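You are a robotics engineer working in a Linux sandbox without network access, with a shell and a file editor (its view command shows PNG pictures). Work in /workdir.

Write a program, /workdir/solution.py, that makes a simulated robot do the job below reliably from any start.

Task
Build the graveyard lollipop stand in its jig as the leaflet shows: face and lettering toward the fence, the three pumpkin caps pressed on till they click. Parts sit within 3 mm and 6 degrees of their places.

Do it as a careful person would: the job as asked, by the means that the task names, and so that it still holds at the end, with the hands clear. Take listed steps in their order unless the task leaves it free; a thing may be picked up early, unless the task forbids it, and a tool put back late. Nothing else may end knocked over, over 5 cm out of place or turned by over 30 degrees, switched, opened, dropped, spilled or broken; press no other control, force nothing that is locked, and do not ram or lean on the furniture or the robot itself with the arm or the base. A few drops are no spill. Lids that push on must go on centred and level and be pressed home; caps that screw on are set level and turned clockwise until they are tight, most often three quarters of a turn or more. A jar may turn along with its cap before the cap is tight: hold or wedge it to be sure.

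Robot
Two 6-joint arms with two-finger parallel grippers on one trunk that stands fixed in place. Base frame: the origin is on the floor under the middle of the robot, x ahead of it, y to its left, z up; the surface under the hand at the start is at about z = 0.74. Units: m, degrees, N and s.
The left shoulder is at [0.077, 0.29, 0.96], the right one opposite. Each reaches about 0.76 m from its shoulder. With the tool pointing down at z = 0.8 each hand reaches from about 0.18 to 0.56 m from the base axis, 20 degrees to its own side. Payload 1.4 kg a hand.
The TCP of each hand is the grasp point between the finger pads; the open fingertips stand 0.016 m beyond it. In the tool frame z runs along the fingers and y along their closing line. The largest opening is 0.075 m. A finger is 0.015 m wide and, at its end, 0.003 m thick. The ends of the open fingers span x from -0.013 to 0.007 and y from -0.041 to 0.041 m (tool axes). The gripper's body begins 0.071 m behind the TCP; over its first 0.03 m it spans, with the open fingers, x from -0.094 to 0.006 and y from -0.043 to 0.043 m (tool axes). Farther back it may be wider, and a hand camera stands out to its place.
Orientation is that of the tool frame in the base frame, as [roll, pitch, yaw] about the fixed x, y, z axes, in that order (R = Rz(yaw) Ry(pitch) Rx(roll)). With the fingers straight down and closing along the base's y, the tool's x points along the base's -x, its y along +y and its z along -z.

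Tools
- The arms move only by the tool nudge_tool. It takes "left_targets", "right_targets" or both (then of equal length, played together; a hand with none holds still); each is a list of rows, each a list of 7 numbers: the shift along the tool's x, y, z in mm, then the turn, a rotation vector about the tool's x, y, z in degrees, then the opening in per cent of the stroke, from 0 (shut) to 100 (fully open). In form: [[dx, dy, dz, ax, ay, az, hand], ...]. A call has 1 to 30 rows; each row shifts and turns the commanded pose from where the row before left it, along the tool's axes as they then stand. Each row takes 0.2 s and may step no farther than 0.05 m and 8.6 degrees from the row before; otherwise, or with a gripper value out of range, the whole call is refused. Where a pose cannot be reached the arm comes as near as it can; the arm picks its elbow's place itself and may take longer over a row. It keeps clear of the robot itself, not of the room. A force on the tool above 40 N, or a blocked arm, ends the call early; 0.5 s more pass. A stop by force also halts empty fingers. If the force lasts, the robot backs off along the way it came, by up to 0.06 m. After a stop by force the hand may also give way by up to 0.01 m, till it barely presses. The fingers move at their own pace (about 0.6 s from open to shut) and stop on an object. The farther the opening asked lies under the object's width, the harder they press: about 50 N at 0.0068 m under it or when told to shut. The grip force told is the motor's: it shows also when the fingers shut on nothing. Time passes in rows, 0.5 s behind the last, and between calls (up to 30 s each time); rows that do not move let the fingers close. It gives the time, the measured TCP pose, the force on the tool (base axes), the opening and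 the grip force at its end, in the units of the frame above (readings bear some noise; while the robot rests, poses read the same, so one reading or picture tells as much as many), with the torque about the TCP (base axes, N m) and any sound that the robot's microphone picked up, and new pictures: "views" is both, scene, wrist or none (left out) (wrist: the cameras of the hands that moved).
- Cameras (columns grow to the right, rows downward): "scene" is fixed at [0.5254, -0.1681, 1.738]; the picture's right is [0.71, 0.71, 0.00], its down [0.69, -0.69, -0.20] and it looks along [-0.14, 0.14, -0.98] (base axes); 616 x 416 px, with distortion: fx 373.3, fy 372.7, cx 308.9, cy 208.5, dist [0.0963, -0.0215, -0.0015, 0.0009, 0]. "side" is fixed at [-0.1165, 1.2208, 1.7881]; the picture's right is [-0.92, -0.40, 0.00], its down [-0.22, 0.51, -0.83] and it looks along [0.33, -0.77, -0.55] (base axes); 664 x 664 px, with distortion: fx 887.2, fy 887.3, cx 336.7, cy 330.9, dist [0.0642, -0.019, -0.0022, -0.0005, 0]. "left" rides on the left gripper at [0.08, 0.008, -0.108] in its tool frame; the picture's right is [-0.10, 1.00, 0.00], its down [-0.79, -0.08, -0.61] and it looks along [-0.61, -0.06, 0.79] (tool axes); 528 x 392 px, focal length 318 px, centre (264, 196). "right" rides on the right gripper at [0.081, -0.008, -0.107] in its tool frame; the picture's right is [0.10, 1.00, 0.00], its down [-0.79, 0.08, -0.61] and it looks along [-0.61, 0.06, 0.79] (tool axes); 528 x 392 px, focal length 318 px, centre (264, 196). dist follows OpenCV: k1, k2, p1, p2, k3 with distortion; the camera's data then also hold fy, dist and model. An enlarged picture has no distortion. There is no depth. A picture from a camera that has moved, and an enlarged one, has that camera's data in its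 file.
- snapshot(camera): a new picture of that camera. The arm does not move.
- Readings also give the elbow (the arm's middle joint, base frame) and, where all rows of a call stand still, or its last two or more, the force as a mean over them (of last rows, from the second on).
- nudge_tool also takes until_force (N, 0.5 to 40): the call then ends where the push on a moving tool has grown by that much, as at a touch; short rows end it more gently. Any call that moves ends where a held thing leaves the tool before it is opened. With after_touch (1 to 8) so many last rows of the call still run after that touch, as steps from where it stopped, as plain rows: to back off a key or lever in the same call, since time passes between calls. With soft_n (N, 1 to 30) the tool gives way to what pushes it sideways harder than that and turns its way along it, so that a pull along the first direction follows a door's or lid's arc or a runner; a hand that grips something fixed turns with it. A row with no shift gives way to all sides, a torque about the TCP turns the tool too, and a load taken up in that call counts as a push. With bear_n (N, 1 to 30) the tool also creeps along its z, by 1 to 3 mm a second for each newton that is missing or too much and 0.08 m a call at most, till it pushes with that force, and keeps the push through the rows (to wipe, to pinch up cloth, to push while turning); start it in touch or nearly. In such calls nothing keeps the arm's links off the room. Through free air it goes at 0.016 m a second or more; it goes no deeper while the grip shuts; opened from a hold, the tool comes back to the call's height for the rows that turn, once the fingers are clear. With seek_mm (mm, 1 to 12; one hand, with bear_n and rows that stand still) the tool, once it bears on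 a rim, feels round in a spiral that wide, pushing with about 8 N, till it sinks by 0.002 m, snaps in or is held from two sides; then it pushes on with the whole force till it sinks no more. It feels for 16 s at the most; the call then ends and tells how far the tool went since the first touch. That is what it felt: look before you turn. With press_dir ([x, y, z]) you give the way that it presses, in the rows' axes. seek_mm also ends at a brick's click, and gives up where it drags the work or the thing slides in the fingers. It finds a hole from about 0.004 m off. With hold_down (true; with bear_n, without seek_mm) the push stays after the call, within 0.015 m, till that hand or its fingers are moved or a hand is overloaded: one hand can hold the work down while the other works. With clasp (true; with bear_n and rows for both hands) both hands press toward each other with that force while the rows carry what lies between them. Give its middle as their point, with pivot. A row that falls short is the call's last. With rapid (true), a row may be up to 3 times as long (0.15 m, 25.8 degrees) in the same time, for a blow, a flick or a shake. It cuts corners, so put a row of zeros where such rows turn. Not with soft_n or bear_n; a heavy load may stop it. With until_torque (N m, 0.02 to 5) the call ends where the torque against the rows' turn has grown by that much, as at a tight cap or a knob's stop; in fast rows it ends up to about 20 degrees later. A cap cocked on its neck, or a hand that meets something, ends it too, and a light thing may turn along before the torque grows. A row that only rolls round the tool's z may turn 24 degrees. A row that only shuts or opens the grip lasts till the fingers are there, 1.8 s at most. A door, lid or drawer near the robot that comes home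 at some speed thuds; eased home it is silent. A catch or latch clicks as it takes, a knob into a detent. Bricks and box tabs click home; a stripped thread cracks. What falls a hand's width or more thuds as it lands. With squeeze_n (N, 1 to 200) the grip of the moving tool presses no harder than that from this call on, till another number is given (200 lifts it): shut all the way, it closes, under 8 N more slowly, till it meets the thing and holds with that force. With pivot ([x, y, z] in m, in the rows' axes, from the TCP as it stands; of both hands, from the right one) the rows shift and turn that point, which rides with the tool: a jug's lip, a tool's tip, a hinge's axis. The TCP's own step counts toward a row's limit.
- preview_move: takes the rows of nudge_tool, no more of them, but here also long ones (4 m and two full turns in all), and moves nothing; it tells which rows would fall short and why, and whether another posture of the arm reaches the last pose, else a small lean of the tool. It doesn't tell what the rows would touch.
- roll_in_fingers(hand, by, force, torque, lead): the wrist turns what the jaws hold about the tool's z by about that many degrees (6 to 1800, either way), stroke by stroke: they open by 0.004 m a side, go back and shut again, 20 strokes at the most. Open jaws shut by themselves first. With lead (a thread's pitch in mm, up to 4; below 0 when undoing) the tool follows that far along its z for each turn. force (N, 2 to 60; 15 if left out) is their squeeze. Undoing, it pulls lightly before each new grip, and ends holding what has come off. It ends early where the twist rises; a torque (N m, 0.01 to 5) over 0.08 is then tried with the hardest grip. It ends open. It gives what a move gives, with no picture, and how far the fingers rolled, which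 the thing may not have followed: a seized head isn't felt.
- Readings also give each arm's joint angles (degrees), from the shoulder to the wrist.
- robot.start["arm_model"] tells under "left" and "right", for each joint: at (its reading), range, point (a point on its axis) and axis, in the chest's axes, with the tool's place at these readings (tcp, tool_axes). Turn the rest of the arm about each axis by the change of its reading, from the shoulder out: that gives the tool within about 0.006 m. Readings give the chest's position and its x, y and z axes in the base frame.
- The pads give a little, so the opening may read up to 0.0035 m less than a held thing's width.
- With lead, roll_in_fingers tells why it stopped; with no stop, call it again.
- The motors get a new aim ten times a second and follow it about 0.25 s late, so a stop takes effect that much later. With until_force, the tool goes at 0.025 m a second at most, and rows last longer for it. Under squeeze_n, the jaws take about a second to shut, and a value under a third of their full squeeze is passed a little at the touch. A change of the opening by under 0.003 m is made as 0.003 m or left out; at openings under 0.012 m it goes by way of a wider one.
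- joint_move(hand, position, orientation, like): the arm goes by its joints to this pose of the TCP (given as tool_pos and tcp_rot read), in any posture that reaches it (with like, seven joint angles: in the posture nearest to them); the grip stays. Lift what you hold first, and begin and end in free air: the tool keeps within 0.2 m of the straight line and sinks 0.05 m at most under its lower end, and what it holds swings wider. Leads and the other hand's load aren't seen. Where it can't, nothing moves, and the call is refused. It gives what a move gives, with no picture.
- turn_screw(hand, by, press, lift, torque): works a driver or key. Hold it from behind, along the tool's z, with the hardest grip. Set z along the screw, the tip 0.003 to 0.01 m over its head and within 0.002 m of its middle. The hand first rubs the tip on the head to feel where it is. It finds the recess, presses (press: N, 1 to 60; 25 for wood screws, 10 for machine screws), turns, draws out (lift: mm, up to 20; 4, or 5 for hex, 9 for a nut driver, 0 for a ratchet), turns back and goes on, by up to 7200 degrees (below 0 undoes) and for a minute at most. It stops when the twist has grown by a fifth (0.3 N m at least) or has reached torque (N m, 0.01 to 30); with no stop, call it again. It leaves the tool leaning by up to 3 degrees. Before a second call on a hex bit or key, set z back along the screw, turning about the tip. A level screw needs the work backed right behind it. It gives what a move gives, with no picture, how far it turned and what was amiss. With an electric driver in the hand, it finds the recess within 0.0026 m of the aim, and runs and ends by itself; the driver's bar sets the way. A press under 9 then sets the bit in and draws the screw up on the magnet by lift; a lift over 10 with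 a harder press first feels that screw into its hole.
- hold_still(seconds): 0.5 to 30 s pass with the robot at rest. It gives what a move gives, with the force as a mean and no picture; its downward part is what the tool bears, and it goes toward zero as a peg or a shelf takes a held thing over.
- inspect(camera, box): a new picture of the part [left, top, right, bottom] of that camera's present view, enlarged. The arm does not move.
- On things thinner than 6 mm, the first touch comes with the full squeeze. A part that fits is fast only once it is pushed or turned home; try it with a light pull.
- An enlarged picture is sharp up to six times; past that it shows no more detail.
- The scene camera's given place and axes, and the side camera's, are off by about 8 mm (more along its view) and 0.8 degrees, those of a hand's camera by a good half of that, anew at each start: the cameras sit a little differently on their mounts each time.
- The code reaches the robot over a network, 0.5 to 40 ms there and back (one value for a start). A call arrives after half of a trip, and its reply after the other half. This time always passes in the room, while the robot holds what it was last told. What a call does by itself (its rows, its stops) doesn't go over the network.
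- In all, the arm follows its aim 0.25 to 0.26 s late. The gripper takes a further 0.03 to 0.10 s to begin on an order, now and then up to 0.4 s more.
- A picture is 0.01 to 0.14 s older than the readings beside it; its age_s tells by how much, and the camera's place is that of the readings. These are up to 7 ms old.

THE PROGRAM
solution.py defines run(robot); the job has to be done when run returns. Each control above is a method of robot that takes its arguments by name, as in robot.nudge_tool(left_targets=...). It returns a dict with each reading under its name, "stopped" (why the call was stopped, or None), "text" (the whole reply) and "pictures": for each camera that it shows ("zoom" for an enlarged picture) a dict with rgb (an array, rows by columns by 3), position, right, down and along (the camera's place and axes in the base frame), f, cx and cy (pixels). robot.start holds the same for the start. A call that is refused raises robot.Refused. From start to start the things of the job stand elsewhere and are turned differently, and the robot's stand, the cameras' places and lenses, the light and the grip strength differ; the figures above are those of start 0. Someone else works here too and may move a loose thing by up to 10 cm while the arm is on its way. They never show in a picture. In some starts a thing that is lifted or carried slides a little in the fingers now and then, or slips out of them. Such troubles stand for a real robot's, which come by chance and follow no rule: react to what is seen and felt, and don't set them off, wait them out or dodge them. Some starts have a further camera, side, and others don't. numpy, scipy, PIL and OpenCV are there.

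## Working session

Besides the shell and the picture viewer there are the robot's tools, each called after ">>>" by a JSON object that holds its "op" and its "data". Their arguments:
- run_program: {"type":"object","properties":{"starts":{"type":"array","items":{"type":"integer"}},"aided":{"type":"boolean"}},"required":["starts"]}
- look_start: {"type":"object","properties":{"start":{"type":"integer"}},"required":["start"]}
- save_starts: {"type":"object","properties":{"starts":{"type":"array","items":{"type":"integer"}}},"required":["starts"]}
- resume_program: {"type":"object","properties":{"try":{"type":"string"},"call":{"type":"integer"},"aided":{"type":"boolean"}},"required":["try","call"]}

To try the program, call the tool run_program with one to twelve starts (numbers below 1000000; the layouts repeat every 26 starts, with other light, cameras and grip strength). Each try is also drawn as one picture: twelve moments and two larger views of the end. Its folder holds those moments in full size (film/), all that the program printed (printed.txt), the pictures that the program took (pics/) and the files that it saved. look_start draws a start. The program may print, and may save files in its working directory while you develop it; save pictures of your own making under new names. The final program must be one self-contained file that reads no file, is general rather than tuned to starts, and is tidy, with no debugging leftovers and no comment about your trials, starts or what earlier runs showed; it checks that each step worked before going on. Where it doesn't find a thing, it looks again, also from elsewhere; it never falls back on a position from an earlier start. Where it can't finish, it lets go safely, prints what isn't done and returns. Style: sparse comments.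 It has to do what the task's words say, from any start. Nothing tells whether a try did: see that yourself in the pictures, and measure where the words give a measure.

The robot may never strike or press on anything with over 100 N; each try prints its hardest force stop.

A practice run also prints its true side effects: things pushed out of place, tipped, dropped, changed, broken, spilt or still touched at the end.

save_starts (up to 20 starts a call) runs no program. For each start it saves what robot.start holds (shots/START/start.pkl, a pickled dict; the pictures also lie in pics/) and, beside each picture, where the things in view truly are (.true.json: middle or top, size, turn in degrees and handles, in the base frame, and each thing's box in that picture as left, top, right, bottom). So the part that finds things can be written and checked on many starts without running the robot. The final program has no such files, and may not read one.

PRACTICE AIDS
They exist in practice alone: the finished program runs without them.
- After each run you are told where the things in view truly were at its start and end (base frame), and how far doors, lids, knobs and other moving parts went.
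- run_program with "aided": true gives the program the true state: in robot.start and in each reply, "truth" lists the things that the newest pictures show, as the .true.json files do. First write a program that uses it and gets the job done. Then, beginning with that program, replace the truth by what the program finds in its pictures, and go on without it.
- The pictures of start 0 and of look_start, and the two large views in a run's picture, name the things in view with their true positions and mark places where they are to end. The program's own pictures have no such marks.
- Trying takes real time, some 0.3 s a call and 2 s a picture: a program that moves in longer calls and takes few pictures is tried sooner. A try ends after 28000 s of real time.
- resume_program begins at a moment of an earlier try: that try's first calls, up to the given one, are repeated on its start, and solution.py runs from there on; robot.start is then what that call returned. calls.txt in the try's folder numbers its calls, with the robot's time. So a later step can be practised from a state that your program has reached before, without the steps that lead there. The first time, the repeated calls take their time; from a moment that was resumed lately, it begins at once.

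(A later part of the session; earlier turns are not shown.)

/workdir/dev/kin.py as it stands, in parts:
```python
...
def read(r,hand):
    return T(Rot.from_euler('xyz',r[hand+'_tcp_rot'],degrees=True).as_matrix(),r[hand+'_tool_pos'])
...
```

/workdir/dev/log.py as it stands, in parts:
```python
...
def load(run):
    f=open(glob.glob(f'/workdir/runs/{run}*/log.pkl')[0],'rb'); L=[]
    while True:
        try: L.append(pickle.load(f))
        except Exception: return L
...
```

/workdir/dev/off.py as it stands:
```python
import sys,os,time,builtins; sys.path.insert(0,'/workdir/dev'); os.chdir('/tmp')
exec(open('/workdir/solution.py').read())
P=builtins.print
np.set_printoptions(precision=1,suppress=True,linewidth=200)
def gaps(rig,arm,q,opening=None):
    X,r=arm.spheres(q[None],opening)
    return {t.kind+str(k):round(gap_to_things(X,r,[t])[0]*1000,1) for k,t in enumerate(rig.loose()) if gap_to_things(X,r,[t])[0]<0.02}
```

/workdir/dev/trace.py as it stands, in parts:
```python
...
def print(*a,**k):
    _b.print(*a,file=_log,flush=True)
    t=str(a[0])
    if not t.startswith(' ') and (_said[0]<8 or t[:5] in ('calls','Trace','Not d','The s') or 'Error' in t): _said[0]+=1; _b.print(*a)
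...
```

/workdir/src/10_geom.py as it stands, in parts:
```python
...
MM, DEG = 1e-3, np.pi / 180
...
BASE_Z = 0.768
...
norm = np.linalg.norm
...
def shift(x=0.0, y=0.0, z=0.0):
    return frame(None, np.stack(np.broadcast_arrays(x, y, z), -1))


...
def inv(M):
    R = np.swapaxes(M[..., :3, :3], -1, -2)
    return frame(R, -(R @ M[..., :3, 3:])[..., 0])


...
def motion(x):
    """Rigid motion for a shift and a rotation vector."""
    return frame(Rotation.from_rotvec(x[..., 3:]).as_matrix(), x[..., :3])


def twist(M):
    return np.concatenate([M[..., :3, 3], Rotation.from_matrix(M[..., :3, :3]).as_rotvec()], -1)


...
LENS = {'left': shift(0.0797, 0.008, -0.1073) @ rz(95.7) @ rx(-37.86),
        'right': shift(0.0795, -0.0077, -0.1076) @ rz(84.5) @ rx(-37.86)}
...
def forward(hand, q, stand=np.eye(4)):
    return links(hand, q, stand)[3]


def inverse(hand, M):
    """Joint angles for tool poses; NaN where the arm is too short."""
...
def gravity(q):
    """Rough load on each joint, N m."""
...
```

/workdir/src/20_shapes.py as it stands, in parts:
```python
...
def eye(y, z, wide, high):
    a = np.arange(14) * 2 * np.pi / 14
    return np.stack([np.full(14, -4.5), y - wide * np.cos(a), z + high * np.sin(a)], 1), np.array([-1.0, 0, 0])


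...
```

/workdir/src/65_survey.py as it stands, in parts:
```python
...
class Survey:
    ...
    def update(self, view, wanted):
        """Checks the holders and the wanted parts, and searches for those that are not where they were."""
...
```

```bash
cd /workdir && cat dev/c5.py dev/c8.py dev/c16.py dev/c19.py dev/c7.py
```

```text
exec(open('/workdir/dev/off.py').read())
import pickle
from scipy.optimize import least_squares
D=pickle.load(open('/workdir/dev/sightings.pkl','rb'))
def chain(hand,q,E):
    """E: 7x6 perturbations before each joint and at the camera"""
    s=SIDE[hand]; q=q.T; m=motion(E)
    M=frame(None,mount(hand))@m[0]@rz(s*q[0])@shift(SHOULDER)@m[1]@ry(q[1])@shift(z=UPPER)@m[2]@ry(q[2])@shift(-CRANK,0,FORE)@m[3]@ry(q[3])
    return M@shift(z=WRIST)@m[4]@rx(s*(q[4]-90))@m[5]@rz(s*q[5])@shift(ASIDE,0,REACH)@LENS[hand]@m[6]
def solve(key,geo=0.0,back=0.0,sag=1.0,off=4.0,scale=0.0,verbose=False):
    hand=key[1]; S=D[key]['S']; Q=np.array([s[0] for s in S]); B=np.array([s[1] for s in S]); W=np.array([s[2] for s in S]); G=gravity(Q)
    sd=np.r_[[off]*6,np.array([0,.04,.12,.2,0,0])*sag,[back]*6,np.tile([geo*MM]*3+[geo*DEG]*3,6),[6*MM]*3,[.5*DEG]*3,[8*MM]*3,[.7*DEG]*3,scale]
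    def res(z,raw=False):
        x=z*sd; q=Q+x[:6]+x[6:12]*G+x[12:18]*np.tanh(G/0.1)
        cam=inv(D[key]['base']@motion(x[60:66]))@chain(hand,q,x[18:60].reshape(7,6))
        Bs=B.copy(); Bs[:,2,3]*=1+x[66]
        r=twist(Bs@cam)
        return r*np.repeat([1000,57.3],3) if raw else np.r_[(W@r[...,None]).ravel(),z]
    o=least_squares(res,np.zeros(len(sd))); R=res(o.x,True); x=o.x*sd
    P(key,f'geo{geo} back{back} sag{sag} cost {2*o.cost:.0f} rms {np.sqrt((R[:,:3]**2).sum(1).mean()):.1f} {np.sqrt((R[:,3:]**2).sum(1).mean()):.2f}','off',x[:6],'sag',(x[7:10]*100).round(),'bl',x[13:16],'cam',x[54:57]*1000,'sc',round(x[66]*100,1))
    if verbose:
        P((x[18:60].reshape(7,6)*np.repeat([1000,57.3],3)))
        for q,r in zip(Q,R): P(q.round(),r)
if __name__=='__main__':
  for key in [(2,'left'),(2,'right'),(4,'right'),(7,'right'),(0,'left')]:
    solve(key); solve(key,back=2); solve(key,sag=10); solve(key,scale=0.02); solve(key,geo=2)
exec(open('/workdir/dev/c5.py').read().replace("if __name__=='__main__'","if 0"))
def solve3(key,model,n,name,verbose=False):
    hand=key[1]; S=D[key]['S']; Q=np.array([s[0] for s in S]); B=np.array([s[1] for s in S]); W=np.array([s[2] for s in S]); G=gravity(Q)
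    sd=np.r_[[3]*6,np.array([0,.04,.12,.2,0,0]),[6*MM]*3,[.5*DEG]*3,[8*MM]*3,[.7*DEG]*3,[2.5*MM]*3,[.5*DEG]*3,np.ones(n)]
    def res(z,raw=False):
        x=z*sd; q=Q+x[:6]+x[6:12]*G; at=frame(None,mount(hand))
        T=at@motion(x[24:30])@inv(at)@model(hand,Q,q,x[30:])
        r=twist(B@inv(D[key]['base']@motion(x[18:24]))@T@LENS[hand]@motion(x[12:18]))
        if raw==2: return T
        return r*np.repeat([1000,57.3],3) if raw else np.r_[(W@r[...,None]).ravel(),z]
    o=least_squares(res,np.zeros(len(sd))); R=res(o.x,True); x=o.x*sd
    P(key,name,f'cost {2*o.cost:.0f} rms {np.sqrt((R[:,:3]**2).sum(1).mean()):.1f} {np.sqrt((R[:,3:]**2).sum(1).mean()):.2f}','off',x[:6],'sag',(x[7:10]*100).round(),'cam',x[12:15]*1000,'X',3*x[30:])
    if verbose:
        for q,r,T in zip(Q,R,res(o.x,2)): P(q.round(),r,(T-forward(hand,q))[:3,3]*1000)
def mB(hand,Q,q,x): return frame(forward(hand,q+3*x)[:,:3,:3],forward(hand,q)[:,:3,3])
def mC(hand,Q,q,x):
    T=forward(hand,q); return frame(motion(np.r_[0,0,0,3*x[:3]*DEG])[:3,:3]@T[:,:3,:3],T[:,:3,3])@motion(np.r_[0,0,0,3*x[3:]*DEG])
if __name__=='__main__':
  for key in [(2,'left'),(2,'right'),(4,'right'),(7,'right'),(0,'left')]:
    solve3(key,mB,6,'B'); solve3(key,mC,6,'C')
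exec(open('/workdir/dev/c5.py').read().replace("if __name__=='__main__'","if 0"))
D0=D; D={}
for r in ('030_start2','030_start4'): D.update(pickle.load(open(f'/workdir/dev/sight_{r}.pkl','rb')))
def lin(key):
    hand=key[1]; S=[s[:3] for s in D[key]['S']]; S+=[s for s in D0[key]['S'] if all(norm(s[0]-t[0])>4 for t in S)]
    Q=np.array([s[0] for s in S]); B=np.array([s[1] for s in S]); W=np.array([s[2] for s in S]); G=gravity(Q)
    sd=np.r_[[5]*6,np.array([0,.04,.12,.2,0,0]),[8*MM]*3,[.5*DEG]*3,[15*MM]*3,[.7*DEG]*3]
    def tool(z): x=z*sd; return forward(hand,Q+x[:6]+x[6:12]*G)
    def res(z,E=np.eye(4)):
        x=z*sd; r=twist(B@inv(D[key]['base']@motion(x[18:24]))@tool(z)@E@LENS[hand]@motion(x[12:18]))
        return np.r_[(W@r[...,None]).ravel(),z]
    o=least_squares(res,np.zeros(len(sd))); n=len(Q)
    K=np.stack([(res(o.x,motion(1e-4*e))-o.fun)[:6*n].reshape(n,6)/1e-4 for e in np.eye(6)],2) # whitened per tool twist
    return hand,Q,o,K,tool(o.x),sd
def feats(Q):
    r=Q*DEG; p=r[:,1:4].sum(1); e=r[:,1]+r[:,2]-STRAIGHT*DEG; F={'1':1+0*p}
    for nm,a in [*((f'q{j+1}',r[:,j]) for j in range(6)),('p',p),('e',e)]:
        F['s'+nm]=np.sin(a); F['c'+nm]=np.cos(a); F['s2'+nm]=np.sin(2*a); F['c2'+nm]=np.cos(2*a)
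    F['sing']=0.3/np.sin(r[:,2]-STRAIGHT*DEG)
    return F
if __name__=='__main__':
  for key in [(2,'left'),(2,'right'),(4,'right'),(4,'left')]:
    hand,Q,o,K,T,sd=lin(key); n=len(Q); P(key,n,'cost',round(2*o.cost),(o.x*sd)[:6])
    J=np.array([jacobian(hand,q) for q in Q]); Rt=T[:,:3,:3].transpose(0,2,1); dirs={}
    for j in range(6): dirs[f'j{j+1}']=np.c_[(Rt@J[:,:3,j,None])[...,0],(Rt@J[:,3:,j,None])[...,0]]*3*DEG
    for nm,R in (('t',np.tile(np.eye(3),(n,1,1))),('w',Rt),('a',Rt@rz(SIDE[hand]*Q[:,0])[:,:3,:3])):
        for k in range(3):
            dirs[f'{nm}{"xyz"[k]}']=np.c_[R[:,:,k]*0.02,np.zeros((n,3))]; dirs[f'{nm}R{"xyz"[k]}']=np.c_[np.zeros((n,3)),R[:,:,k]*3*DEG]
    C={f'{d}*{f}':(K@(v*x[:,None])[...,None]).ravel() for d,v in dirs.items() for f,x in feats(Q).items()}
    A=o.jac; b=-o.fun; names=[]
    for it in range(7):
        Qm,_=np.linalg.qr(A); rb=b-Qm@(Qm.T@b); sc={}
        for nm,c in C.items():
            c=np.r_[c,np.zeros(len(b)-len(c))]; c=c-Qm@(Qm.T@c); sc[nm]=(c@rb)**2/(c@c+1)
        top=sorted(sc,key=lambda k:-sc[k])[:4]; nm=top[0]; names.append(nm)
        c=np.r_[C[nm],np.zeros(len(b)-6*n)]; A=np.block([[A,c[:,None]],[np.zeros((1,A.shape[1])),np.ones((1,1))]]); b=np.r_[b,0]
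        x=np.linalg.lstsq(A,b,rcond=None)[0]; P('  ',[(t,round(sc[t])) for t in top],'->',round(norm(A@x-b)**2))
    P('  ',((o.x+x[:24])*sd)[:6],dict(zip(names,x[24:].round(2))))
exec(open('/workdir/dev/c16.py').read().replace("if __name__=='__main__':\n  for key in [(2,'left'),(2,'right'),(4,'right'),(4,'left')]","if 0:\n  for key in []"))
for k in D: D[k]['S']=[s for s in D[k]['S'] if s[4]>0.8]
def ctx(key):
    hand,Q,o,K,T,sd=lin(key); n=len(Q); J=np.array([jacobian(hand,q) for q in Q]); Rt=np.zeros((n,6,6)); Rt[:,:3,:3]=Rt[:,3:,3:]=T[:,:3,:3].transpose(0,2,1)
    def test(name,Wt):
        """Wt: n,6,m world twists per unit param"""
        C=(K@Rt@Wt).reshape(6*n,-1); m=C.shape[1]
        A=np.block([[o.jac,np.vstack([C,np.zeros((24,m))])],[np.zeros((m,24)),np.eye(m)]]); b=np.r_[-o.fun,np.zeros(m)]
        x=np.linalg.lstsq(A,b,rcond=None)[0]; c=norm(A@x-b)**2
        return name,round(c),round(c+np.linalg.slogdet(A.T@A)[1]),((o.x+x[:24])*sd)[:6],x[24:]
    return hand,Q,J,T,test,n,o
if __name__=='__main__':
  for key in [(2,'left'),(2,'right'),(4,'right')]:
    hand,Q,J,T,test,n,o=ctx(key); P(key,n,round(2*o.cost)); p=T[:,:3,3]-T[:,:3,3].mean(0)
    aff=lambda rows,s:np.stack([np.eye(6)[r]*p[:,[k]]*s for r in rows for k in range(3)],2)
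    P(*test('affine p',aff(range(3),0.1))); P(*test('affine r',aff(range(3,6),0.2))[:4]); P(*test('affine both',np.concatenate([aff(range(3),0.1),aff(range(3,6),0.2)],2))[:4])
    Jp=J*np.r_[1,1,1,0,0,0][:,None]; base=np.concatenate([Jp*5*DEG,np.tile(np.diag([.02]*3+[5*DEG]*3),(n,1,1))],2)
    for wr in (1,0.3,0.1,0.03):
        for lam in (0.003,0.01,0.03,0.06,0.12):
            Wd=np.diag([1,1,1,wr,wr,wr]); Jw=Wd@J; G=J@Jw.transpose(0,2,1)@np.linalg.inv(Jw@Jw.transpose(0,2,1)+lam**2*np.eye(6))@Wd
            P(*test(f'dls {wr} {lam}',G@base)[:3],end=' | ')
        P()
exec(open('/workdir/dev/c5.py').read().replace("if __name__=='__main__'","if 0"))
def solve2(key,feat,name,verbose=False):
    hand=key[1]; S=D[key]['S']; Q=np.array([s[0] for s in S]); B=np.array([s[1] for s in S]); W=np.array([s[2] for s in S]); G=gravity(Q)
    F=feat(Q) # n,6,k
    sd=np.r_[[4]*6,np.array([0,.04,.12,.2,0,0]),[6*MM]*3,[.5*DEG]*3,[8*MM]*3,[.7*DEG]*3,[2.5*MM]*3,[.5*DEG]*3,np.ones(F.shape[-1])]
    def res(z,raw=False):
        x=z*sd; q=Q+x[:6]+x[6:12]*G+F@x[30:]
        E=np.zeros((7,6)); E[6]=x[12:18]; E[0]=x[24:30]
        r=twist(B@inv(D[key]['base']@motion(x[18:24]))@chain(hand,q,E))
        return r*np.repeat([1000,57.3],3) if raw else np.r_[(W@r[...,None]).ravel(),z]
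    o=least_squares(res,np.zeros(len(sd))); R=res(o.x,True); x=o.x*sd
    P(key,name,f'cost {2*o.cost:.0f} rms {np.sqrt((R[:,:3]**2).sum(1).mean()):.1f} {np.sqrt((R[:,3:]**2).sum(1).mean()):.2f}','off',x[:6],'sag',(x[7:10]*100).round(),'cam',x[12:15]*1000,'X',x[30:])
    if verbose:
        for q,r in zip(Q,R): P(q.round(),r)
Q0=np.array([20,40,70,40,90,0])
gain=lambda Q:3*np.eye(6)*((Q-Q0)*DEG)[:,None]
sincos=lambda Q:np.concatenate([3*np.eye(6)*np.sin((Q-Q0)*DEG)[:,None],3*np.eye(6)*(np.cos((Q-Q0)*DEG)-1)[:,None]],2)
def cross(Q): return np.concatenate([3*np.eye(6)[:,[j]][None]*((Q-Q0)*DEG)[:,None] for j in range(6)],2)
if __name__=='__main__':
  for key in [(2,'left'),(2,'right'),(4,'right'),(7,'right'),(0,'left')]:
    solve2(key,gain,'gain'); solve2(key,sincos,'sincos'); solve2(key,cross,'cross')
```

```bash
cd /workdir && cat dev/off.py | head -60 && python3 - <<'E'
import pickle,numpy as np
np.set_printoptions(precision=4,suppress=True,linewidth=200)
D=pickle.load(open('dev/sightings.pkl','rb'))
for k,v in D.items(): print(k,len(v['S']),v['base'][:3,3])
for r in ('030_start2','030_start4'):
    for k,v in pickle.load(open(f'dev/sight_{r}.pkl','rb')).items(): print(k,len(v['S']),v['base'][:3,3],[round(s[4],2) for s in v['S']])
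L=pickle.load(open('dev/layouts.pkl','rb')) 
print(type(L), L[2] if not isinstance(L[2],tuple) else L[2][0])
E
```

```text
import sys,os,time,builtins; sys.path.insert(0,'/workdir/dev'); os.chdir('/tmp')
exec(open('/workdir/solution.py').read())
P=builtins.print
np.set_printoptions(precision=1,suppress=True,linewidth=200)
def gaps(rig,arm,q,opening=None):
    X,r=arm.spheres(q[None],opening)
    return {t.kind+str(k):round(gap_to_things(X,r,[t])[0]*1000,1) for k,t in enumerate(rig.loose()) if gap_to_things(X,r,[t])[0]<0.02}
(0, 'left') 24 [ 0.5009 -0.027   0.768 ]
(0, 'right') 24 [ 0.5009 -0.027   0.768 ]
(3, 'left') 24 [ 0.5581 -0.0756  0.768 ]
(3, 'right') 24 [ 0.5581 -0.0756  0.768 ]
(1, 'left') 24 [ 0.4975 -0.1371  0.768 ]
(1, 'right') 24 [ 0.4975 -0.1371  0.768 ]
(2, 'left') 24 [ 0.5408 -0.0848  0.768 ]
(2, 'right') 24 [ 0.5408 -0.0848  0.768 ]
(4, 'left') 24 [ 0.5991 -0.0964  0.768 ]
(4, 'right') 24 [ 0.5991 -0.0964  0.768 ]
(6, 'left') 24 [ 0.5483 -0.0352  0.768 ]
(6, 'right') 24 [ 0.5483 -0.0352  0.768 ]
(7, 'left') 24 [ 0.5485 -0.0879  0.768 ]
(7, 'right') 24 [ 0.5485 -0.0879  0.768 ]
(8, 'left') 12 [ 0.5987 -0.0297  0.768 ]
(8, 'right') 12 [ 0.5987 -0.0297  0.768 ]
(2, 'left') 31 [ 0.5398 -0.0859  0.768 ] [np.float64(0.99), np.float64(0.95), np.float64(0.95), np.float64(0.99), np.float64(0.93), np.float64(0.99), np.float64(1.0), np.float64(0.99), np.float64(0.99), np.float64(0.99), np.float64(0.95), np.float64(0.99), np.float64(0.92), np.float64(1.0), np.float64(0.91), np.float64(0.93), np.float64(0.93), np.float64(0.87), np.float64(0.88), np.float64(0.91), np.float64(0.84), np.float64(0.8), np.float64(0.91), np.float64(0.89), np.float64(0.89), np.float64(0.83), np.float64(0.73), np.float64(0.7), np.float64(0.59), np.float64(0.56), np.float64(0.56)]
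(2, 'right') 29 [ 0.5398 -0.0859  0.768 ] [np.float64(1.0), np.float64(0.99), np.float64(1.0), np.float64(0.99), np.float64(1.0), np.float64(0.99), np.float64(0.99), np.float64(0.99), np.float64(1.0), np.float64(0.99), np.float64(0.99), np.float64(1.0), np.float64(0.77), np.float64(0.85), np.float64(0.98), np.float64(0.9), np.float64(0.62), np.float64(0.62), np.float64(0.58), np.float64(0.61), np.float64(0.6), np.float64(0.61), np.float64(0.6), np.float64(0.56), np.float64(0.59), np.float64(0.58), np.float64(0.59), np.float64(0.59), np.float64(0.59)]
(4, 'left') 27 [ 0.5992 -0.0963  0.768 ] [np.float64(1.0), np.float64(1.0), np.float64(1.0), np.float64(1.0), np.float64(1.0), np.float64(0.99), np.float64(1.0), np.float64(1.0), np.float64(1.0), np.float64(1.0), np.float64(0.99), np.float64(1.0), np.float64(0.95), np.float64(0.92), np.float64(0.94), np.float64(0.93), np.float64(0.93), np.float64(0.92), np.float64(0.91), np.float64(0.66), np.float64(0.63), np.float64(0.56), np.float64(0.56), np.float64(0.57), np.float64(0.6), np.float64(0.63), np.float64(0.56)]
(4, 'right') 23 [ 0.5992 -0.0963  0.768 ] [np.float64(0.99), np.float64(1.0), np.float64(1.0), np.float64(1.0), np.float64(1.0), np.float64(0.93), np.float64(1.0), np.float64(0.94), np.float64(0.99), np.float64(1.0), np.float64(0.99), np.float64(0.98), np.float64(0.97), np.float64(0.98), np.float64(0.62), np.float64(0.57), np.float64(0.55), np.float64(0.55), np.float64(0.69), np.float64(0.57), np.float64(0.57), np.float64(0.58), np.float64(0.58)]
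<class 'dict'> {'base': array([[ 1.    ,  0.0028,  0.    ,  0.5513],
       [-0.0028,  1.    ,  0.    , -0.0856],
       [ 0.    ,  0.    ,  1.    ,  0.766 ],
       [ 0.    ,  0.    ,  0.    ,  1.    ]]), 'cam': array([[-0.9164, -0.3617,  0.1713,  0.2865],
       [-0.4002,  0.8269, -0.3951,  0.2862],
       [ 0.0013, -0.4306, -0.9025,  1.7668],
       [ 0.    ,  0.    ,  0.    ,  1.    ]]), 'truth': [{'name': 'pegged tree half', 'centre': [0.565, -0.381, 0.816], 'size': [0.084, 0.009, 0.143], 'yaw': -93.0, 'tilt': 0, 'foot_top_z': [0.745, 0.888], 'box': [305, 101, 320, 141]}, {'name': 'forked tree half', 'centre': [0.633, -0.384, 0.817], 'size': [0.084, 0.009, 0.142], 'yaw': -93.0, 'tilt': 0, 'foot_top_z': [0.746, 0.888], 'box': [284, 96, 299, 133]}, {'name': 'round gravestone', 'centre': [0.423, -0.414, 0.782], 'size': [0.044, 0.009, 0.075], 'yaw': -93.0, 'tilt': 0, 'foot_top_z': [0.745, 0.82]}, {'name': 'cross gravestone', 'centre': [0.493, -0.417, 0.788], 'size': [0.044, 0.009, 0.087], 'yaw': -93.0, 'tilt': 0, 'foot_top_z': [0.745, 0.832], 'box': [336, 117, 345, 140]}, {'name': 'pointed gravestone', 'centre': [0.427, -0.334, 0.786], 'size': [0.044, 0.009, 0.083], 'yaw': -93.0, 'tilt': 0, 'foot_top_z': [0.745, 0.828], 'box': [345, 152, 355, 170]}, {'name': 'plywood ghost', 'centre': [0.497, -0.338, 0.796], 'size': [0.058, 0.009, 0.103], 'yaw': -93.0, 'tilt': 0, 'foot_top_z': [0.745, 0.848], 'box': [323, 134, 334, 161]}, {'name': 'fence post', 'centre': [0.638, 0.163, 0.768], 'size': [0.015, 0.015, 0.056], 'yaw': -25.0, 'tilt': 0, 'foot_top_z': [0.74, 0.796], 'box': [194, 285, 202, 295]}, {'name': 'fence post', 'centre': [0.727, 0.242, 0.768], 'size': [0.015, 0.015, 0.056], 'yaw': 159.0, 'tilt': 0, 'foot_top_z': [0.74, 0.796], 'box': [142, 301, 154, 310]}, {'name': 'fence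 post', 'centre': [0.681, 0.228, 0.768], 'size': [0.015, 0.015, 0.056], 'yaw': 67.0, 'tilt': 0, 'foot_top_z': [0.74, 0.796], 'box': [163, 303, 174, 312]}, {'name': 'fence rail', 'centre': [0.428, -0.106, 0.756], 'size': [0.244, 0.02, 0.009], 'yaw': -94.0, 'tilt': 0, 'foot_top_z': [0.752, 0.761], 'box': [294, 193, 341, 272]}, {'name': 'yellow ball lollipop', 'centre': [0.684, 0.075, 0.748], 'size': [0.026, 0.026, 0.103], 'yaw': -36.0, 'tilt': 83, 'foot_top_z': [0.726, 0.77], 'box': [184, 241, 220, 266]}, {'name': 'purple ball lollipop', 'centre': [0.315, 0.151, 0.748], 'size': [0.026, 0.026, 0.103], 'yaw': -125.0, 'tilt': 83, 'foot_top_z': [0.726, 0.77], 'box': [308, 322, 336, 362]}, {'name': 'red ball lollipop', 'centre': [0.369, -0.221, 0.748], 'size': [0.026, 0.026, 0.103], 'yaw': -178.0, 'tilt': 83, 'foot_top_z': [0.726, 0.77], 'box': [345, 190, 359, 221]}, {'name': 'pumpkin cap', 'centre': [0.429, 0.224, 0.771], 'size': [0.024, 0.024, 0.023], 'yaw': -90.0, 'tilt': 0, 'foot_top_z': [0.76, 0.783], 'box': [257, 343, 268, 355]}, {'name': 'pumpkin cap', 'centre': [0.494, 0.224, 0.771], 'size': [0.024, 0.024, 0.023], 'yaw': -90.0, 'tilt': 0, 'foot_top_z': [0.76, 0.783], 'box': [232, 331, 244, 344]}, {'name': 'pumpkin cap', 'centre': [0.559, 0.224, 0.771], 'size': [0.024, 0.024, 0.023], 'yaw': -90.0, 'tilt': 0, 'foot_top_z': [0.76, 0.783], 'box': [208, 320, 219, 332]}]}
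```

```bash
cd /workdir && cat > dev/c20.py <<'E'
exec(open('/workdir/dev/off.py').read())
import pickle
from scipy.optimize import least_squares
D0=pickle.load(open('/workdir/dev/sightings.pkl','rb')); D={}
for r in ('030_start2','030_start4'): D.update(pickle.load(open(f'/workdir/dev/sight_{r}.pkl','rb')))
DATA={}
for k in D0:
    S=[s[:3] for s in D[k]['S'] if s[4]>0.8] if k in D else []
    S+=[s for s in D0[k]['S'] if all(norm(s[0]-t[0])>4 for t in S)]
    b=D0[k]['base'][:3,3]
    true=shift(round(b[0]/0.05)*0.05,round((b[1]+0.035)/0.05)*0.05-0.035,BASE_Z)
    DATA[k]=np.array([s[0] for s in S]),np.array([s[1] for s in S]),np.array([s[2] for s in S]),true
def jac(hand,Q):
    T=forward(hand,Q); M=twist(inv(T)[:,None]@forward(hand,Q[:,None]+0.01*np.eye(6)))/(0.01*DEG); R=T[:,None,:3,:3]
    return np.concatenate([(R@M[...,:3,None])[...,0],(R@M[...,3:,None])[...,0]],-1).transpose(0,2,1)
def fit(key,model,x0,sdx,name,verbose=False,basesd=1.0,off=5):
    hand=key[1]; Q,B,W,base=DATA[key]; G=gravity(Q); J=jac(hand,Q)
    sd=np.r_[[off]*6,np.array([0,.04,.12,.2,0,0]),[6*MM]*3,[.5*DEG]*3,[basesd*MM]*3,[.1*basesd*DEG]*3,sdx]
    def tool(z):
        x=z*sd; return model(hand,Q,J,x[:6]+0*Q,x[6:12]*G,x0+x[24:])
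    def res(z,raw=False):
        x=z*sd; r=twist(B@inv(base@motion(x[18:24]))@tool(z)@LENS[hand]@motion(x[12:18]))
        return r*np.repeat([1000,57.3],3) if raw else np.r_[(W@r[...,None]).ravel(),z]
    o=least_squares(res,np.zeros(len(sd))+1e-3); R=res(o.x,True); x=o.x*sd
    P(key,name,f'n {len(Q)} cost {2*o.cost:.0f} rms {np.sqrt((R[:,:3]**2).sum(1).mean()):.1f} {np.sqrt((R[:,3:]**2).sum(1).mean()):.2f}','off',x[:6],'sag',(x[7:10]*100).round(),'cam',x[12:15]*1000,'base',x[18:21]*1000,'X',(x0+x[24:]).round(3).tolist())
    if verbose:
        T=base@motion(x[18:24])@inv(B)@inv(LENS[hand]@motion(x[12:18])); F=forward(hand,Q)
        for q,t,f,r in zip(Q,T,F,R):
            e=(t-f)[:3,3]*1000; w=Rotation.from_matrix(t[:3,:3]@f[:3,:3].T).as_rotvec()/DEG
            P(q.round(),'e',e,round(norm(e),1),'w',w,round(norm(w),1),'dq',inverse(hand,t)-q)
    return o,x
plain=lambda hand,Q,J,d,s,x:forward(hand,Q+d+s)
if __name__=='__main__':
    for k in DATA: fit(k,plain,np.zeros(0),np.zeros(0),'plain',k in[(2,'left'),(0,'left')])
E
python3 dev/c20.py
```

```text
Traceback (most recent call last):
  File "/workdir/dev/c20.py", line 34, in <module>
    for k in DATA: fit(k,plain,np.zeros(0),np.zeros(0),'plain',k in[(2,'left'),(0,'left')])
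                   ~~~^^^^^^^^^^^^^^^^^^^^^^^^^^^^^^^^^^^^^^^^^^^^^^^^^^^^^^^^^^^^^^^^^^^^^
  File "/workdir/dev/c20.py", line 17, in fit
    hand=key[1]; Q,B,W,base=DATA[key]; G=gravity(Q); J=jac(hand,Q)
                                                       ~~~^^^^^^^^
  File "/workdir/dev/c20.py", line 14, in jac
    T=forward(hand,Q); M=twist(inv(T)[:,None]@forward(hand,Q[:,None]+0.01*np.eye(6)))/(0.01*DEG); R=T[:,None,:3,:3]
                         ~~~~~^^^^^^^^^^^^^^^^^^^^^^^^^^^^^^^^^^^^^^^^^^^^^^^^^^^^^^^
  File "<string>", line 92, in twist
  File "scipy/spatial/transform/_rotation.pyx", line 1128, in scipy.spatial.transform._rotation.Rotation.from_matrix
ValueError: Expected `matrix` to have shape (3, 3) or (N, 3, 3), got (24, 6, 3, 3)
```

```bash
cd /workdir && python3 - <<'E'
s=open('dev/c20.py').read()
s=s.replace("M=twist(inv(T)[:,None]@forward(hand,Q[:,None]+0.01*np.eye(6)))/(0.01*DEG)","M=twist((inv(T)[:,None]@forward(hand,Q[:,None]+0.01*np.eye(6))).reshape(-1,4,4)).reshape(-1,6,6)/(0.01*DEG)")
open('dev/c20.py','w').write(s)
E
python3 dev/c20.py
```

```text
(0, 'left') plain n 24 cost 70 rms 1.3 0.20 off [ 0.2  0.2 -0.1  1.2  1.3 -3.6] sag [ 1. -2. 23.] cam [-3.1 -4.4  1.2] base [-2.3  2.2  0.1] X []
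[ 29.  34.  70.  60.  88. -86.] e [-0.4  2.6 -0.7] 2.8 w [ 2.5  0.2 -3.4] 4.2 dq [ 0.2  0.4 -0.5  1.5  1.2 -3.6]
[ 61.  33.  90.  40. 119.  84.] e [-1.7  9.4 -3.3] 10.1 w [ 3.9 -0.2 -3.2] 5.0 dq [ 0.1 -0.   0.6  0.6  1.2 -4.1]
[19. 30. 88. 49. 59. 15.] e [-2.9  5.3 -6.3] 8.7 w [ 1.5 -1.3 -3. ] 3.6 dq [ 0.2  0.2  0.4  0.6  1.2 -3.7]
[ 28.   7. 132.   3.  70.  50.] e [-1.5  6.3 -7.6] 9.9 w [ 2.8 -1.2 -2.2] 3.8 dq [-0.   0.4 -0.1  1.1  1.1 -3.8]
[ 29.  12. 130.  -5.  83. -62.] e [-0.8  4.4 -3.2] 5.5 w [ 3.5 -0.9 -1.8] 4.0 dq [ 0.3  0.3  0.1  0.9  1.6 -3.4]
[ 32.  57.  46.  65.  79. -80.] e [ 0.1  3.5 -2.5] 4.3 w [ 2.2 -0.2 -3.5] 4.1 dq [ 0.1  1.  -1.4  2.   1.3 -3.7]
[ 57.  50.  60.  67. 121.  54.] e [-0.2  7.9 -0.3] 7.9 w [ 3.6  0.6 -3.2] 4.9 dq [ 0.1  0.4 -0.1  1.   1.3 -3.7]
[ 58.  30.  95.  34. 116. 100.] e [-3.1  7.3 -4.7] 9.2 w [ 3.9 -0.4 -3. ] 4.9 dq [ 0.2  0.2  0.1  1.   1.2 -3.8]
[ 64.  51.  63.  72. 133.  35.] e [1.7 5.7 2.4] 6.4 w [ 3.8  0.6 -2.8] 4.8 dq [ 0.1  0.4 -0.2  1.   1.4 -3.5]
[ 45.  60.  37.  76. 101. 105.] e [-4.4  6.3 -4. ] 8.6 w [ 2.7  0.3 -3.5] 4.5 dq [ 0.2  0.6 -0.6  1.5  1.3 -3.6]
[ 46.  56.  41.  74.  99. 106.] e [-4.5  5.9 -4.3] 8.5 w [ 2.8  0.2 -3.5] 4.5 dq [ 0.3  0.7 -0.9  1.7  1.3 -3.6]
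[ 43.  51.  47.  71.  93. 107.] e [-4.4  5.9 -4.2] 8.5 w [ 2.5  0.  -3.6] 4.4 dq [ 0.1  0.6 -0.7  1.6  1.1 -3.8]
[ 12.  39.  79.  51.  59. -86.] e [-0.5  2.6 -2.4] 3.6 w [ 1.8 -0.7 -3. ] 3.6 dq [ 0.2  0.6 -0.9  1.8  1.3 -3.6]
[ 63.  38.  84.  47. 125.  82.] e [-0.3  9.  -2.3] 9.3 w [ 4.1  0.  -2.8] 5.0 dq [ 0.   0.4  0.   1.   1.3 -3.7]
[18. 43. 64. 70. 58.  9.] e [-2.9  4.8 -4.4] 7.1 w [ 1.1 -1.1 -3.3] 3.7 dq [ 0.3  0.4 -0.3  1.2  1.3 -3.7]
[ 39.  17. 130. -14.  97. -83.] e [-0.9  2.9 -3.3] 4.5 w [ 3.9 -0.9 -1.8] 4.4 dq [ 0.3  0.5  0.2  0.6  1.4 -3.7]
[ 65.  51.  65.  69. 136.  24.] e [2.2 5.3 2.7] 6.3 w [ 3.9  0.6 -2.7] 4.7 dq [ 0.1  0.3  0.2  0.6  1.4 -3.7]
[ 41.  50.  53.  64.  91. 114.] e [-4.8  5.  -4.8] 8.4 w [ 2.6  0.  -3.6] 4.4 dq [ 0.2  0.7 -0.9  1.8  1.2 -3.8]
[ 34.  13. 121.  11.  77.  71.] e [-2.8  6.6 -7.2] 10.1 w [ 2.9 -1.2 -2.6] 4.0 dq [-0.   0.2  0.1  1.2  1.  -3.9]
[ 25.  13. 119.   8.  78. -96.] e [-1.9  2.7 -3. ] 4.4 w [ 3.3 -0.9 -2. ] 4.0 dq [ 0.3  0.   0.3  1.   1.5 -3.5]
[ 15.  19. 115.  21.  58. -16.] e [-1.7  4.2 -5. ] 6.7 w [ 2.2 -1.1 -2.4] 3.4 dq [ 0.3  0.3 -0.   1.   1.4 -3.4]
[ 34.  63.  37.  71.  81. -87.] e [-0.5  3.4 -2.1] 4.1 w [ 2.2 -0.1 -3.5] 4.1 dq [ 0.2  0.9 -1.4  2.   1.4 -3.6]
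[ 27.  60.  27.  83.  79. -75.] e [-1.6  3.9 -2.6] 4.9 w [ 2.  -0.1 -3.5] 4.0 dq [ 0.2 -0.3  1.2  0.6  1.3 -3.6]
[ 54.  45.  64.  59. 111. 111.] e [-3.7  6.6 -4. ] 8.6 w [ 3.4  0.1 -3.4] 4.8 dq [ 0.2  0.3 -0.1  1.2  1.3 -3.7]
(0, 'right') plain n 24 cost 96 rms 1.3 0.19 off [-0.6 -0.8  0.7 -0.8 -0.9  3.4] sag [ 5.  0. 28.] cam [-0.1  5.4 -4.7] base [ 2.5  1.8 -0. ] X []
(3, 'left') plain n 24 cost 44 rms 0.9 0.14 off [-0.3 -0.1  0.3  0.3 -0.4 -0.4] sag [ 2.  0. 11.] cam [3.3 5.5 4. ] base [-0.3 -0.1  0.3] X []
(3, 'right') plain n 24 cost 159 rms 0.8 0.18 off [ 1.  -1.  -0.3 -2.1  2.1  1.9] sag [ 8.  3. 36.] cam [-3.  -0.5  0.7] base [8.9 2.5 1.6] X []
(1, 'left') plain n 24 cost 46 rms 0.9 0.16 off [ 0.2  0.2  0.1  0.   0.8 -3.5] sag [ 2. -0. 13.] cam [-1.5 -2.8  1.6] base [-0.1  0.9 -0.3] X []
(1, 'right') plain n 24 cost 61 rms 1.1 0.17 off [ 0.3  0.2 -0.2  1.2  1.1 -2.1] sag [-0.  0. 37.] cam [-0.6 -8.6 -7.8] base [-2.9 -0.9 -0.8] X []
(2, 'left') plain n 30 cost 1128 rms 3.7 0.48 off [-1.2  1.2 -1.1  7.6  0.2  1.4] sag [  3. -29.   4.] cam [-4.4 -5.8  8.1] base [-6.8  0.6  2.6] X []
[  14.   44.   78.   31.   55. -100.] e [ -9.8  12.  -11.3] 19.1 w [1.5 7.1 2.3] 7.6 dq [-0.9  2.5 -4.6  8.4  0.3  1.7]
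[ 64.  58.  40.  72. 122.  80.] e [ 2.  24.2 -5.1] 24.8 w [5.  2.2 2. ] 5.9 dq [-1.3  2.1 -3.3  7.1  0.3  0.8]
[29. 43. 71. 39. 64. 48.] e [-5.6 17.  -8.2] 19.7 w [3.4 6.4 2.1] 7.6 dq [-1.3  2.3 -3.7  8.3  0.3  0.8]
[ 41.  26. 114. -12.  98. -88.] e [ -0.6  15.5 -18.8] 24.3 w [3.  5.2 1.7] 6.2 dq [-1.4  1.3 -2.2  6.9 -0.5  1. ]
[ 33.  22. 112.   6.  74.  36.] e [ -4.5  17.8 -12.5] 22.2 w [3.1 6.1 2.2] 7.3 dq [-1.7  1.5 -2.2  7.3 -0.1  0.8]
[ 21.  61.  37.  66.  61. -55.] e [-21.3  19.7  -4.9] 29.4 w [2.6 7.1 2.8] 8.1 dq [-1.2  0.4 -0.4  6.7  0.3  1.8]
[ 15.  61.  42.  64.  52. -61.] e [-20.8  17.4  -3.9] 27.4 w [2.2 7.5 2.6] 8.2 dq [-1.2  1.  -1.6  7.3  0.4  1.7]
[ 29.  61.  33.  67.  74. -41.] e [-20.2  22.   -5.3] 30.3 w [3.2 6.4 2.9] 7.7 dq [-1.1 -0.   0.4  6.2  0.3  1.9]
[ 28.  58.  41.  61.  72. -33.] e [-17.7  21.7  -4.7] 28.4 w [3.2 6.4 2.9] 7.7 dq [-1.2  1.  -1.7  7.3  0.4  1.7]
[ 51.  53.  48.  57. 105.  93.] e [ -2.5  22.6 -11.6] 25.6 w [4.5 4.  2.2] 6.4 dq [-1.2  2.2 -3.4  7.5  0.1  1. ]
[ 61.  48.  63.  53. 128.  32.] e [ 1.7 22.7 -2.6] 22.9 w [4.7 2.4 2. ] 5.6 dq [-1.4  1.4 -2.1  6.3  0.3  0.6]
[ 44.  28. 102.   7.  91.  96.] e [ -1.6  18.1 -18.1] 25.7 w [3.9 5.2 2. ] 6.8 dq [-1.4  1.3 -1.7  6.9 -0.2  0.9]
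[ 45.  43.  92. -10.  97.  75.] e [  0.   18.3 -23.6] 29.8 w [3.6 5.3 1.7] 6.7 dq [-1.4  1.2 -1.4  6.6 -0.5  1. ]
[ 32.   1. 162. -65.  81.  76.] e [  5.4   7.4 -26.8] 28.4 w [2.1 6.6 1.3] 7.1 dq [-1.7  2.1 -1.   5.4 -0.8  1.6]
[ 20.  28. 137. -53.  29.  23.] e [  4.3  10.3 -13.6] 17.7 w [2.1 7.7 1.5] 8.1 dq [-1.8  1.4 -2.5  8.5 -0.5  0.6]
[  3.  11. 156. -72.  22.  90.] e [ 10.5   4.6 -12.1] 16.6 w [-0.2  8.   0.8] 8.1 dq [-1.   2.2 -2.1  6.6 -0.3  1.4]
[  9.  27. 107.  -0.  49. -97.] e [ -4.6   9.8 -16.6] 19.8 w [0.5 7.4 1.7] 7.7 dq [-1.   2.  -3.8  8.3  0.   1.4]
[  18.   34.   92.   13.   55. -106.] e [ -5.2  11.5 -17.9] 21.8 w [1.4 7.1 1.9] 7.5 dq [-0.9  2.3 -3.7  7.7 -0.1  1.5]
[ 26.  30.  97.   7.  75. -84.] e [ -4.1  14.3 -17.9] 23.3 w [2.  6.4 1.9] 7.0 dq [-1.2  2.1 -3.5  7.7 -0.2  1.2]
[11. 54. 45. 58. 52. -7.] e [-19.2  15.5  -6.1] 25.4 w [1.3 7.7 2.6] 8.2 dq [-1.3  0.6 -0.6  6.8  0.4  1.5]
[ 12.  33.  81.  32.  55. -77.] e [ -9.6  11.2 -12.7] 19.4 w [1.  7.1 2.1] 7.5 dq [-0.9  2.6 -4.2  7.9  0.3  1.5]
[ 24.  56.  51.  37.  59. -48.] e [-14.5  20.2 -13.8] 28.5 w [2.5 7.2 2.5] 8.0 dq [-1.3  1.3 -2.1  7.6  0.2  1.6]
[ 25.  54.  53.  32.  65. -32.] e [-13.7  19.3 -14.7] 27.9 w [2.3 7.  2.3] 7.7 dq [-1.2  1.4 -2.4  7.7  0.1  1.4]
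[ 31.  32.  89.  10.  82. -24.] e [ -5.2  17.4 -16.1] 24.3 w [2.5 6.1 1.9] 6.9 dq [-1.5  2.  -3.1  7.5 -0.3  1. ]
[ 27.  58.  50.  29.  57. -39.] e [-12.1  21.2 -16.5] 29.4 w [2.8 7.3 2.4] 8.2 dq [-1.3  1.3 -2.1  7.8  0.2  1.4]
[ 35.  27. 117. -25.  83. -86.] e [  0.7  14.5 -22.5] 26.8 w [2.6 6.1 1.7] 6.8 dq [-1.5  1.2 -2.3  7.4 -0.5  1.2]
[ 54.  40.  74.  38. 108.  97.] e [ -1.1  22.1 -13.9] 26.1 w [4.5 3.9 2.1] 6.3 dq [-1.3  1.3 -1.7  6.6  0.   0.9]
[ 57.  59.  44.  62. 125.  15.] e [-0.3 22.3 -2. ] 22.4 w [4.4 2.8 2. ] 5.6 dq [-1.3  2.4 -4.1  7.4  0.3  0.8]
[  23.   56.   50.   47.   61. -111.] e [-14.6  18.1 -13.4] 26.9 w [2.6 7.2 2.5] 8.0 dq [-0.9  1.8 -3.4  8.3  0.2  1.8]
[ 27.  61.  26.  73.  75. -62.] e [-23.2  22.5  -6.2] 32.9 w [2.9 6.7 3.1] 7.9 dq [-1.  -1.1  2.3  5.6  0.3  2.2]
(2, 'right') plain n 18 cost 321 rms 2.5 0.32 off [-0.9  1.4 -1.5  4.5 -1.3 -3.1] sag [ 0. -6. 34.] cam [ 3.1 -2.7  9.9] base [-5.1 -0.  -1.4] X []
(4, 'left') plain n 20 cost 87 rms 1.2 0.19 off [ 0.2 -1.2  1.  -1.6  0.5 -0.6] sag [ 7.  1. -6.] cam [-1.8  3.5  0.8] base [ 3.  -0.8 -0.6] X []
(4, 'right') plain n 14 cost 196 rms 2.3 0.30 off [ 0.4  0.7 -0.4  3.2  1.7 -2. ] sag [  1. -16.  22.] cam [-2.2 -5.8  6.3] base [-2.8 -1.7 -0.6] X []
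(6, 'left') plain n 24 cost 60 rms 0.9 0.13 off [-0.2 -0.2  0.6  0.7  0.  -0.2] sag [ 3. -3. 29.] cam [-3.3  1.6 -2.6] base [-2.1 -0.1 -0.5] X []
(6, 'right') plain n 24 cost 56 rms 1.0 0.18 off [ 0.4  0.  -0.2  0.3  0.9 -3.4] sag [ 2.  3. 19.] cam [-6.7 -0.3 -7. ] base [-0.7 -1.1  0. ] X []
(7, 'left') plain n 24 cost 55 rms 0.8 0.14 off [-0.5 -0.3  0.  -0.3 -1.2  1. ] sag [ 3.  1. 13.] cam [ 0.2  1.9 11.7] base [ 2.2 -1.8  1. ] X []
(7, 'right') plain n 24 cost 77 rms 1.5 0.22 off [-1.   0.2 -0.1  1.8 -1.8  3.4] sag [ 1. -2. 24.] cam [-1.4  2.1 -0.1] base [-2.3  1.1 -0.4] X []
(8, 'left') plain n 12 cost 46 rms 1.2 0.19 off [ 0.   0.1  0.4  1.   0.8 -1.4] sag [ 1. -2. 10.] cam [1.9 0.8 3.3] base [-2.1  1.  -0.5] X []
(8, 'right') plain n 12 cost 18 rms 0.7 0.12 off [-0.6 -0.3  0.7 -0.1 -1.2  0.6] sag [ 2. -2.  4.] cam [1.8 1.3 0.7] base [0.9 0.8 0.2] X []
```

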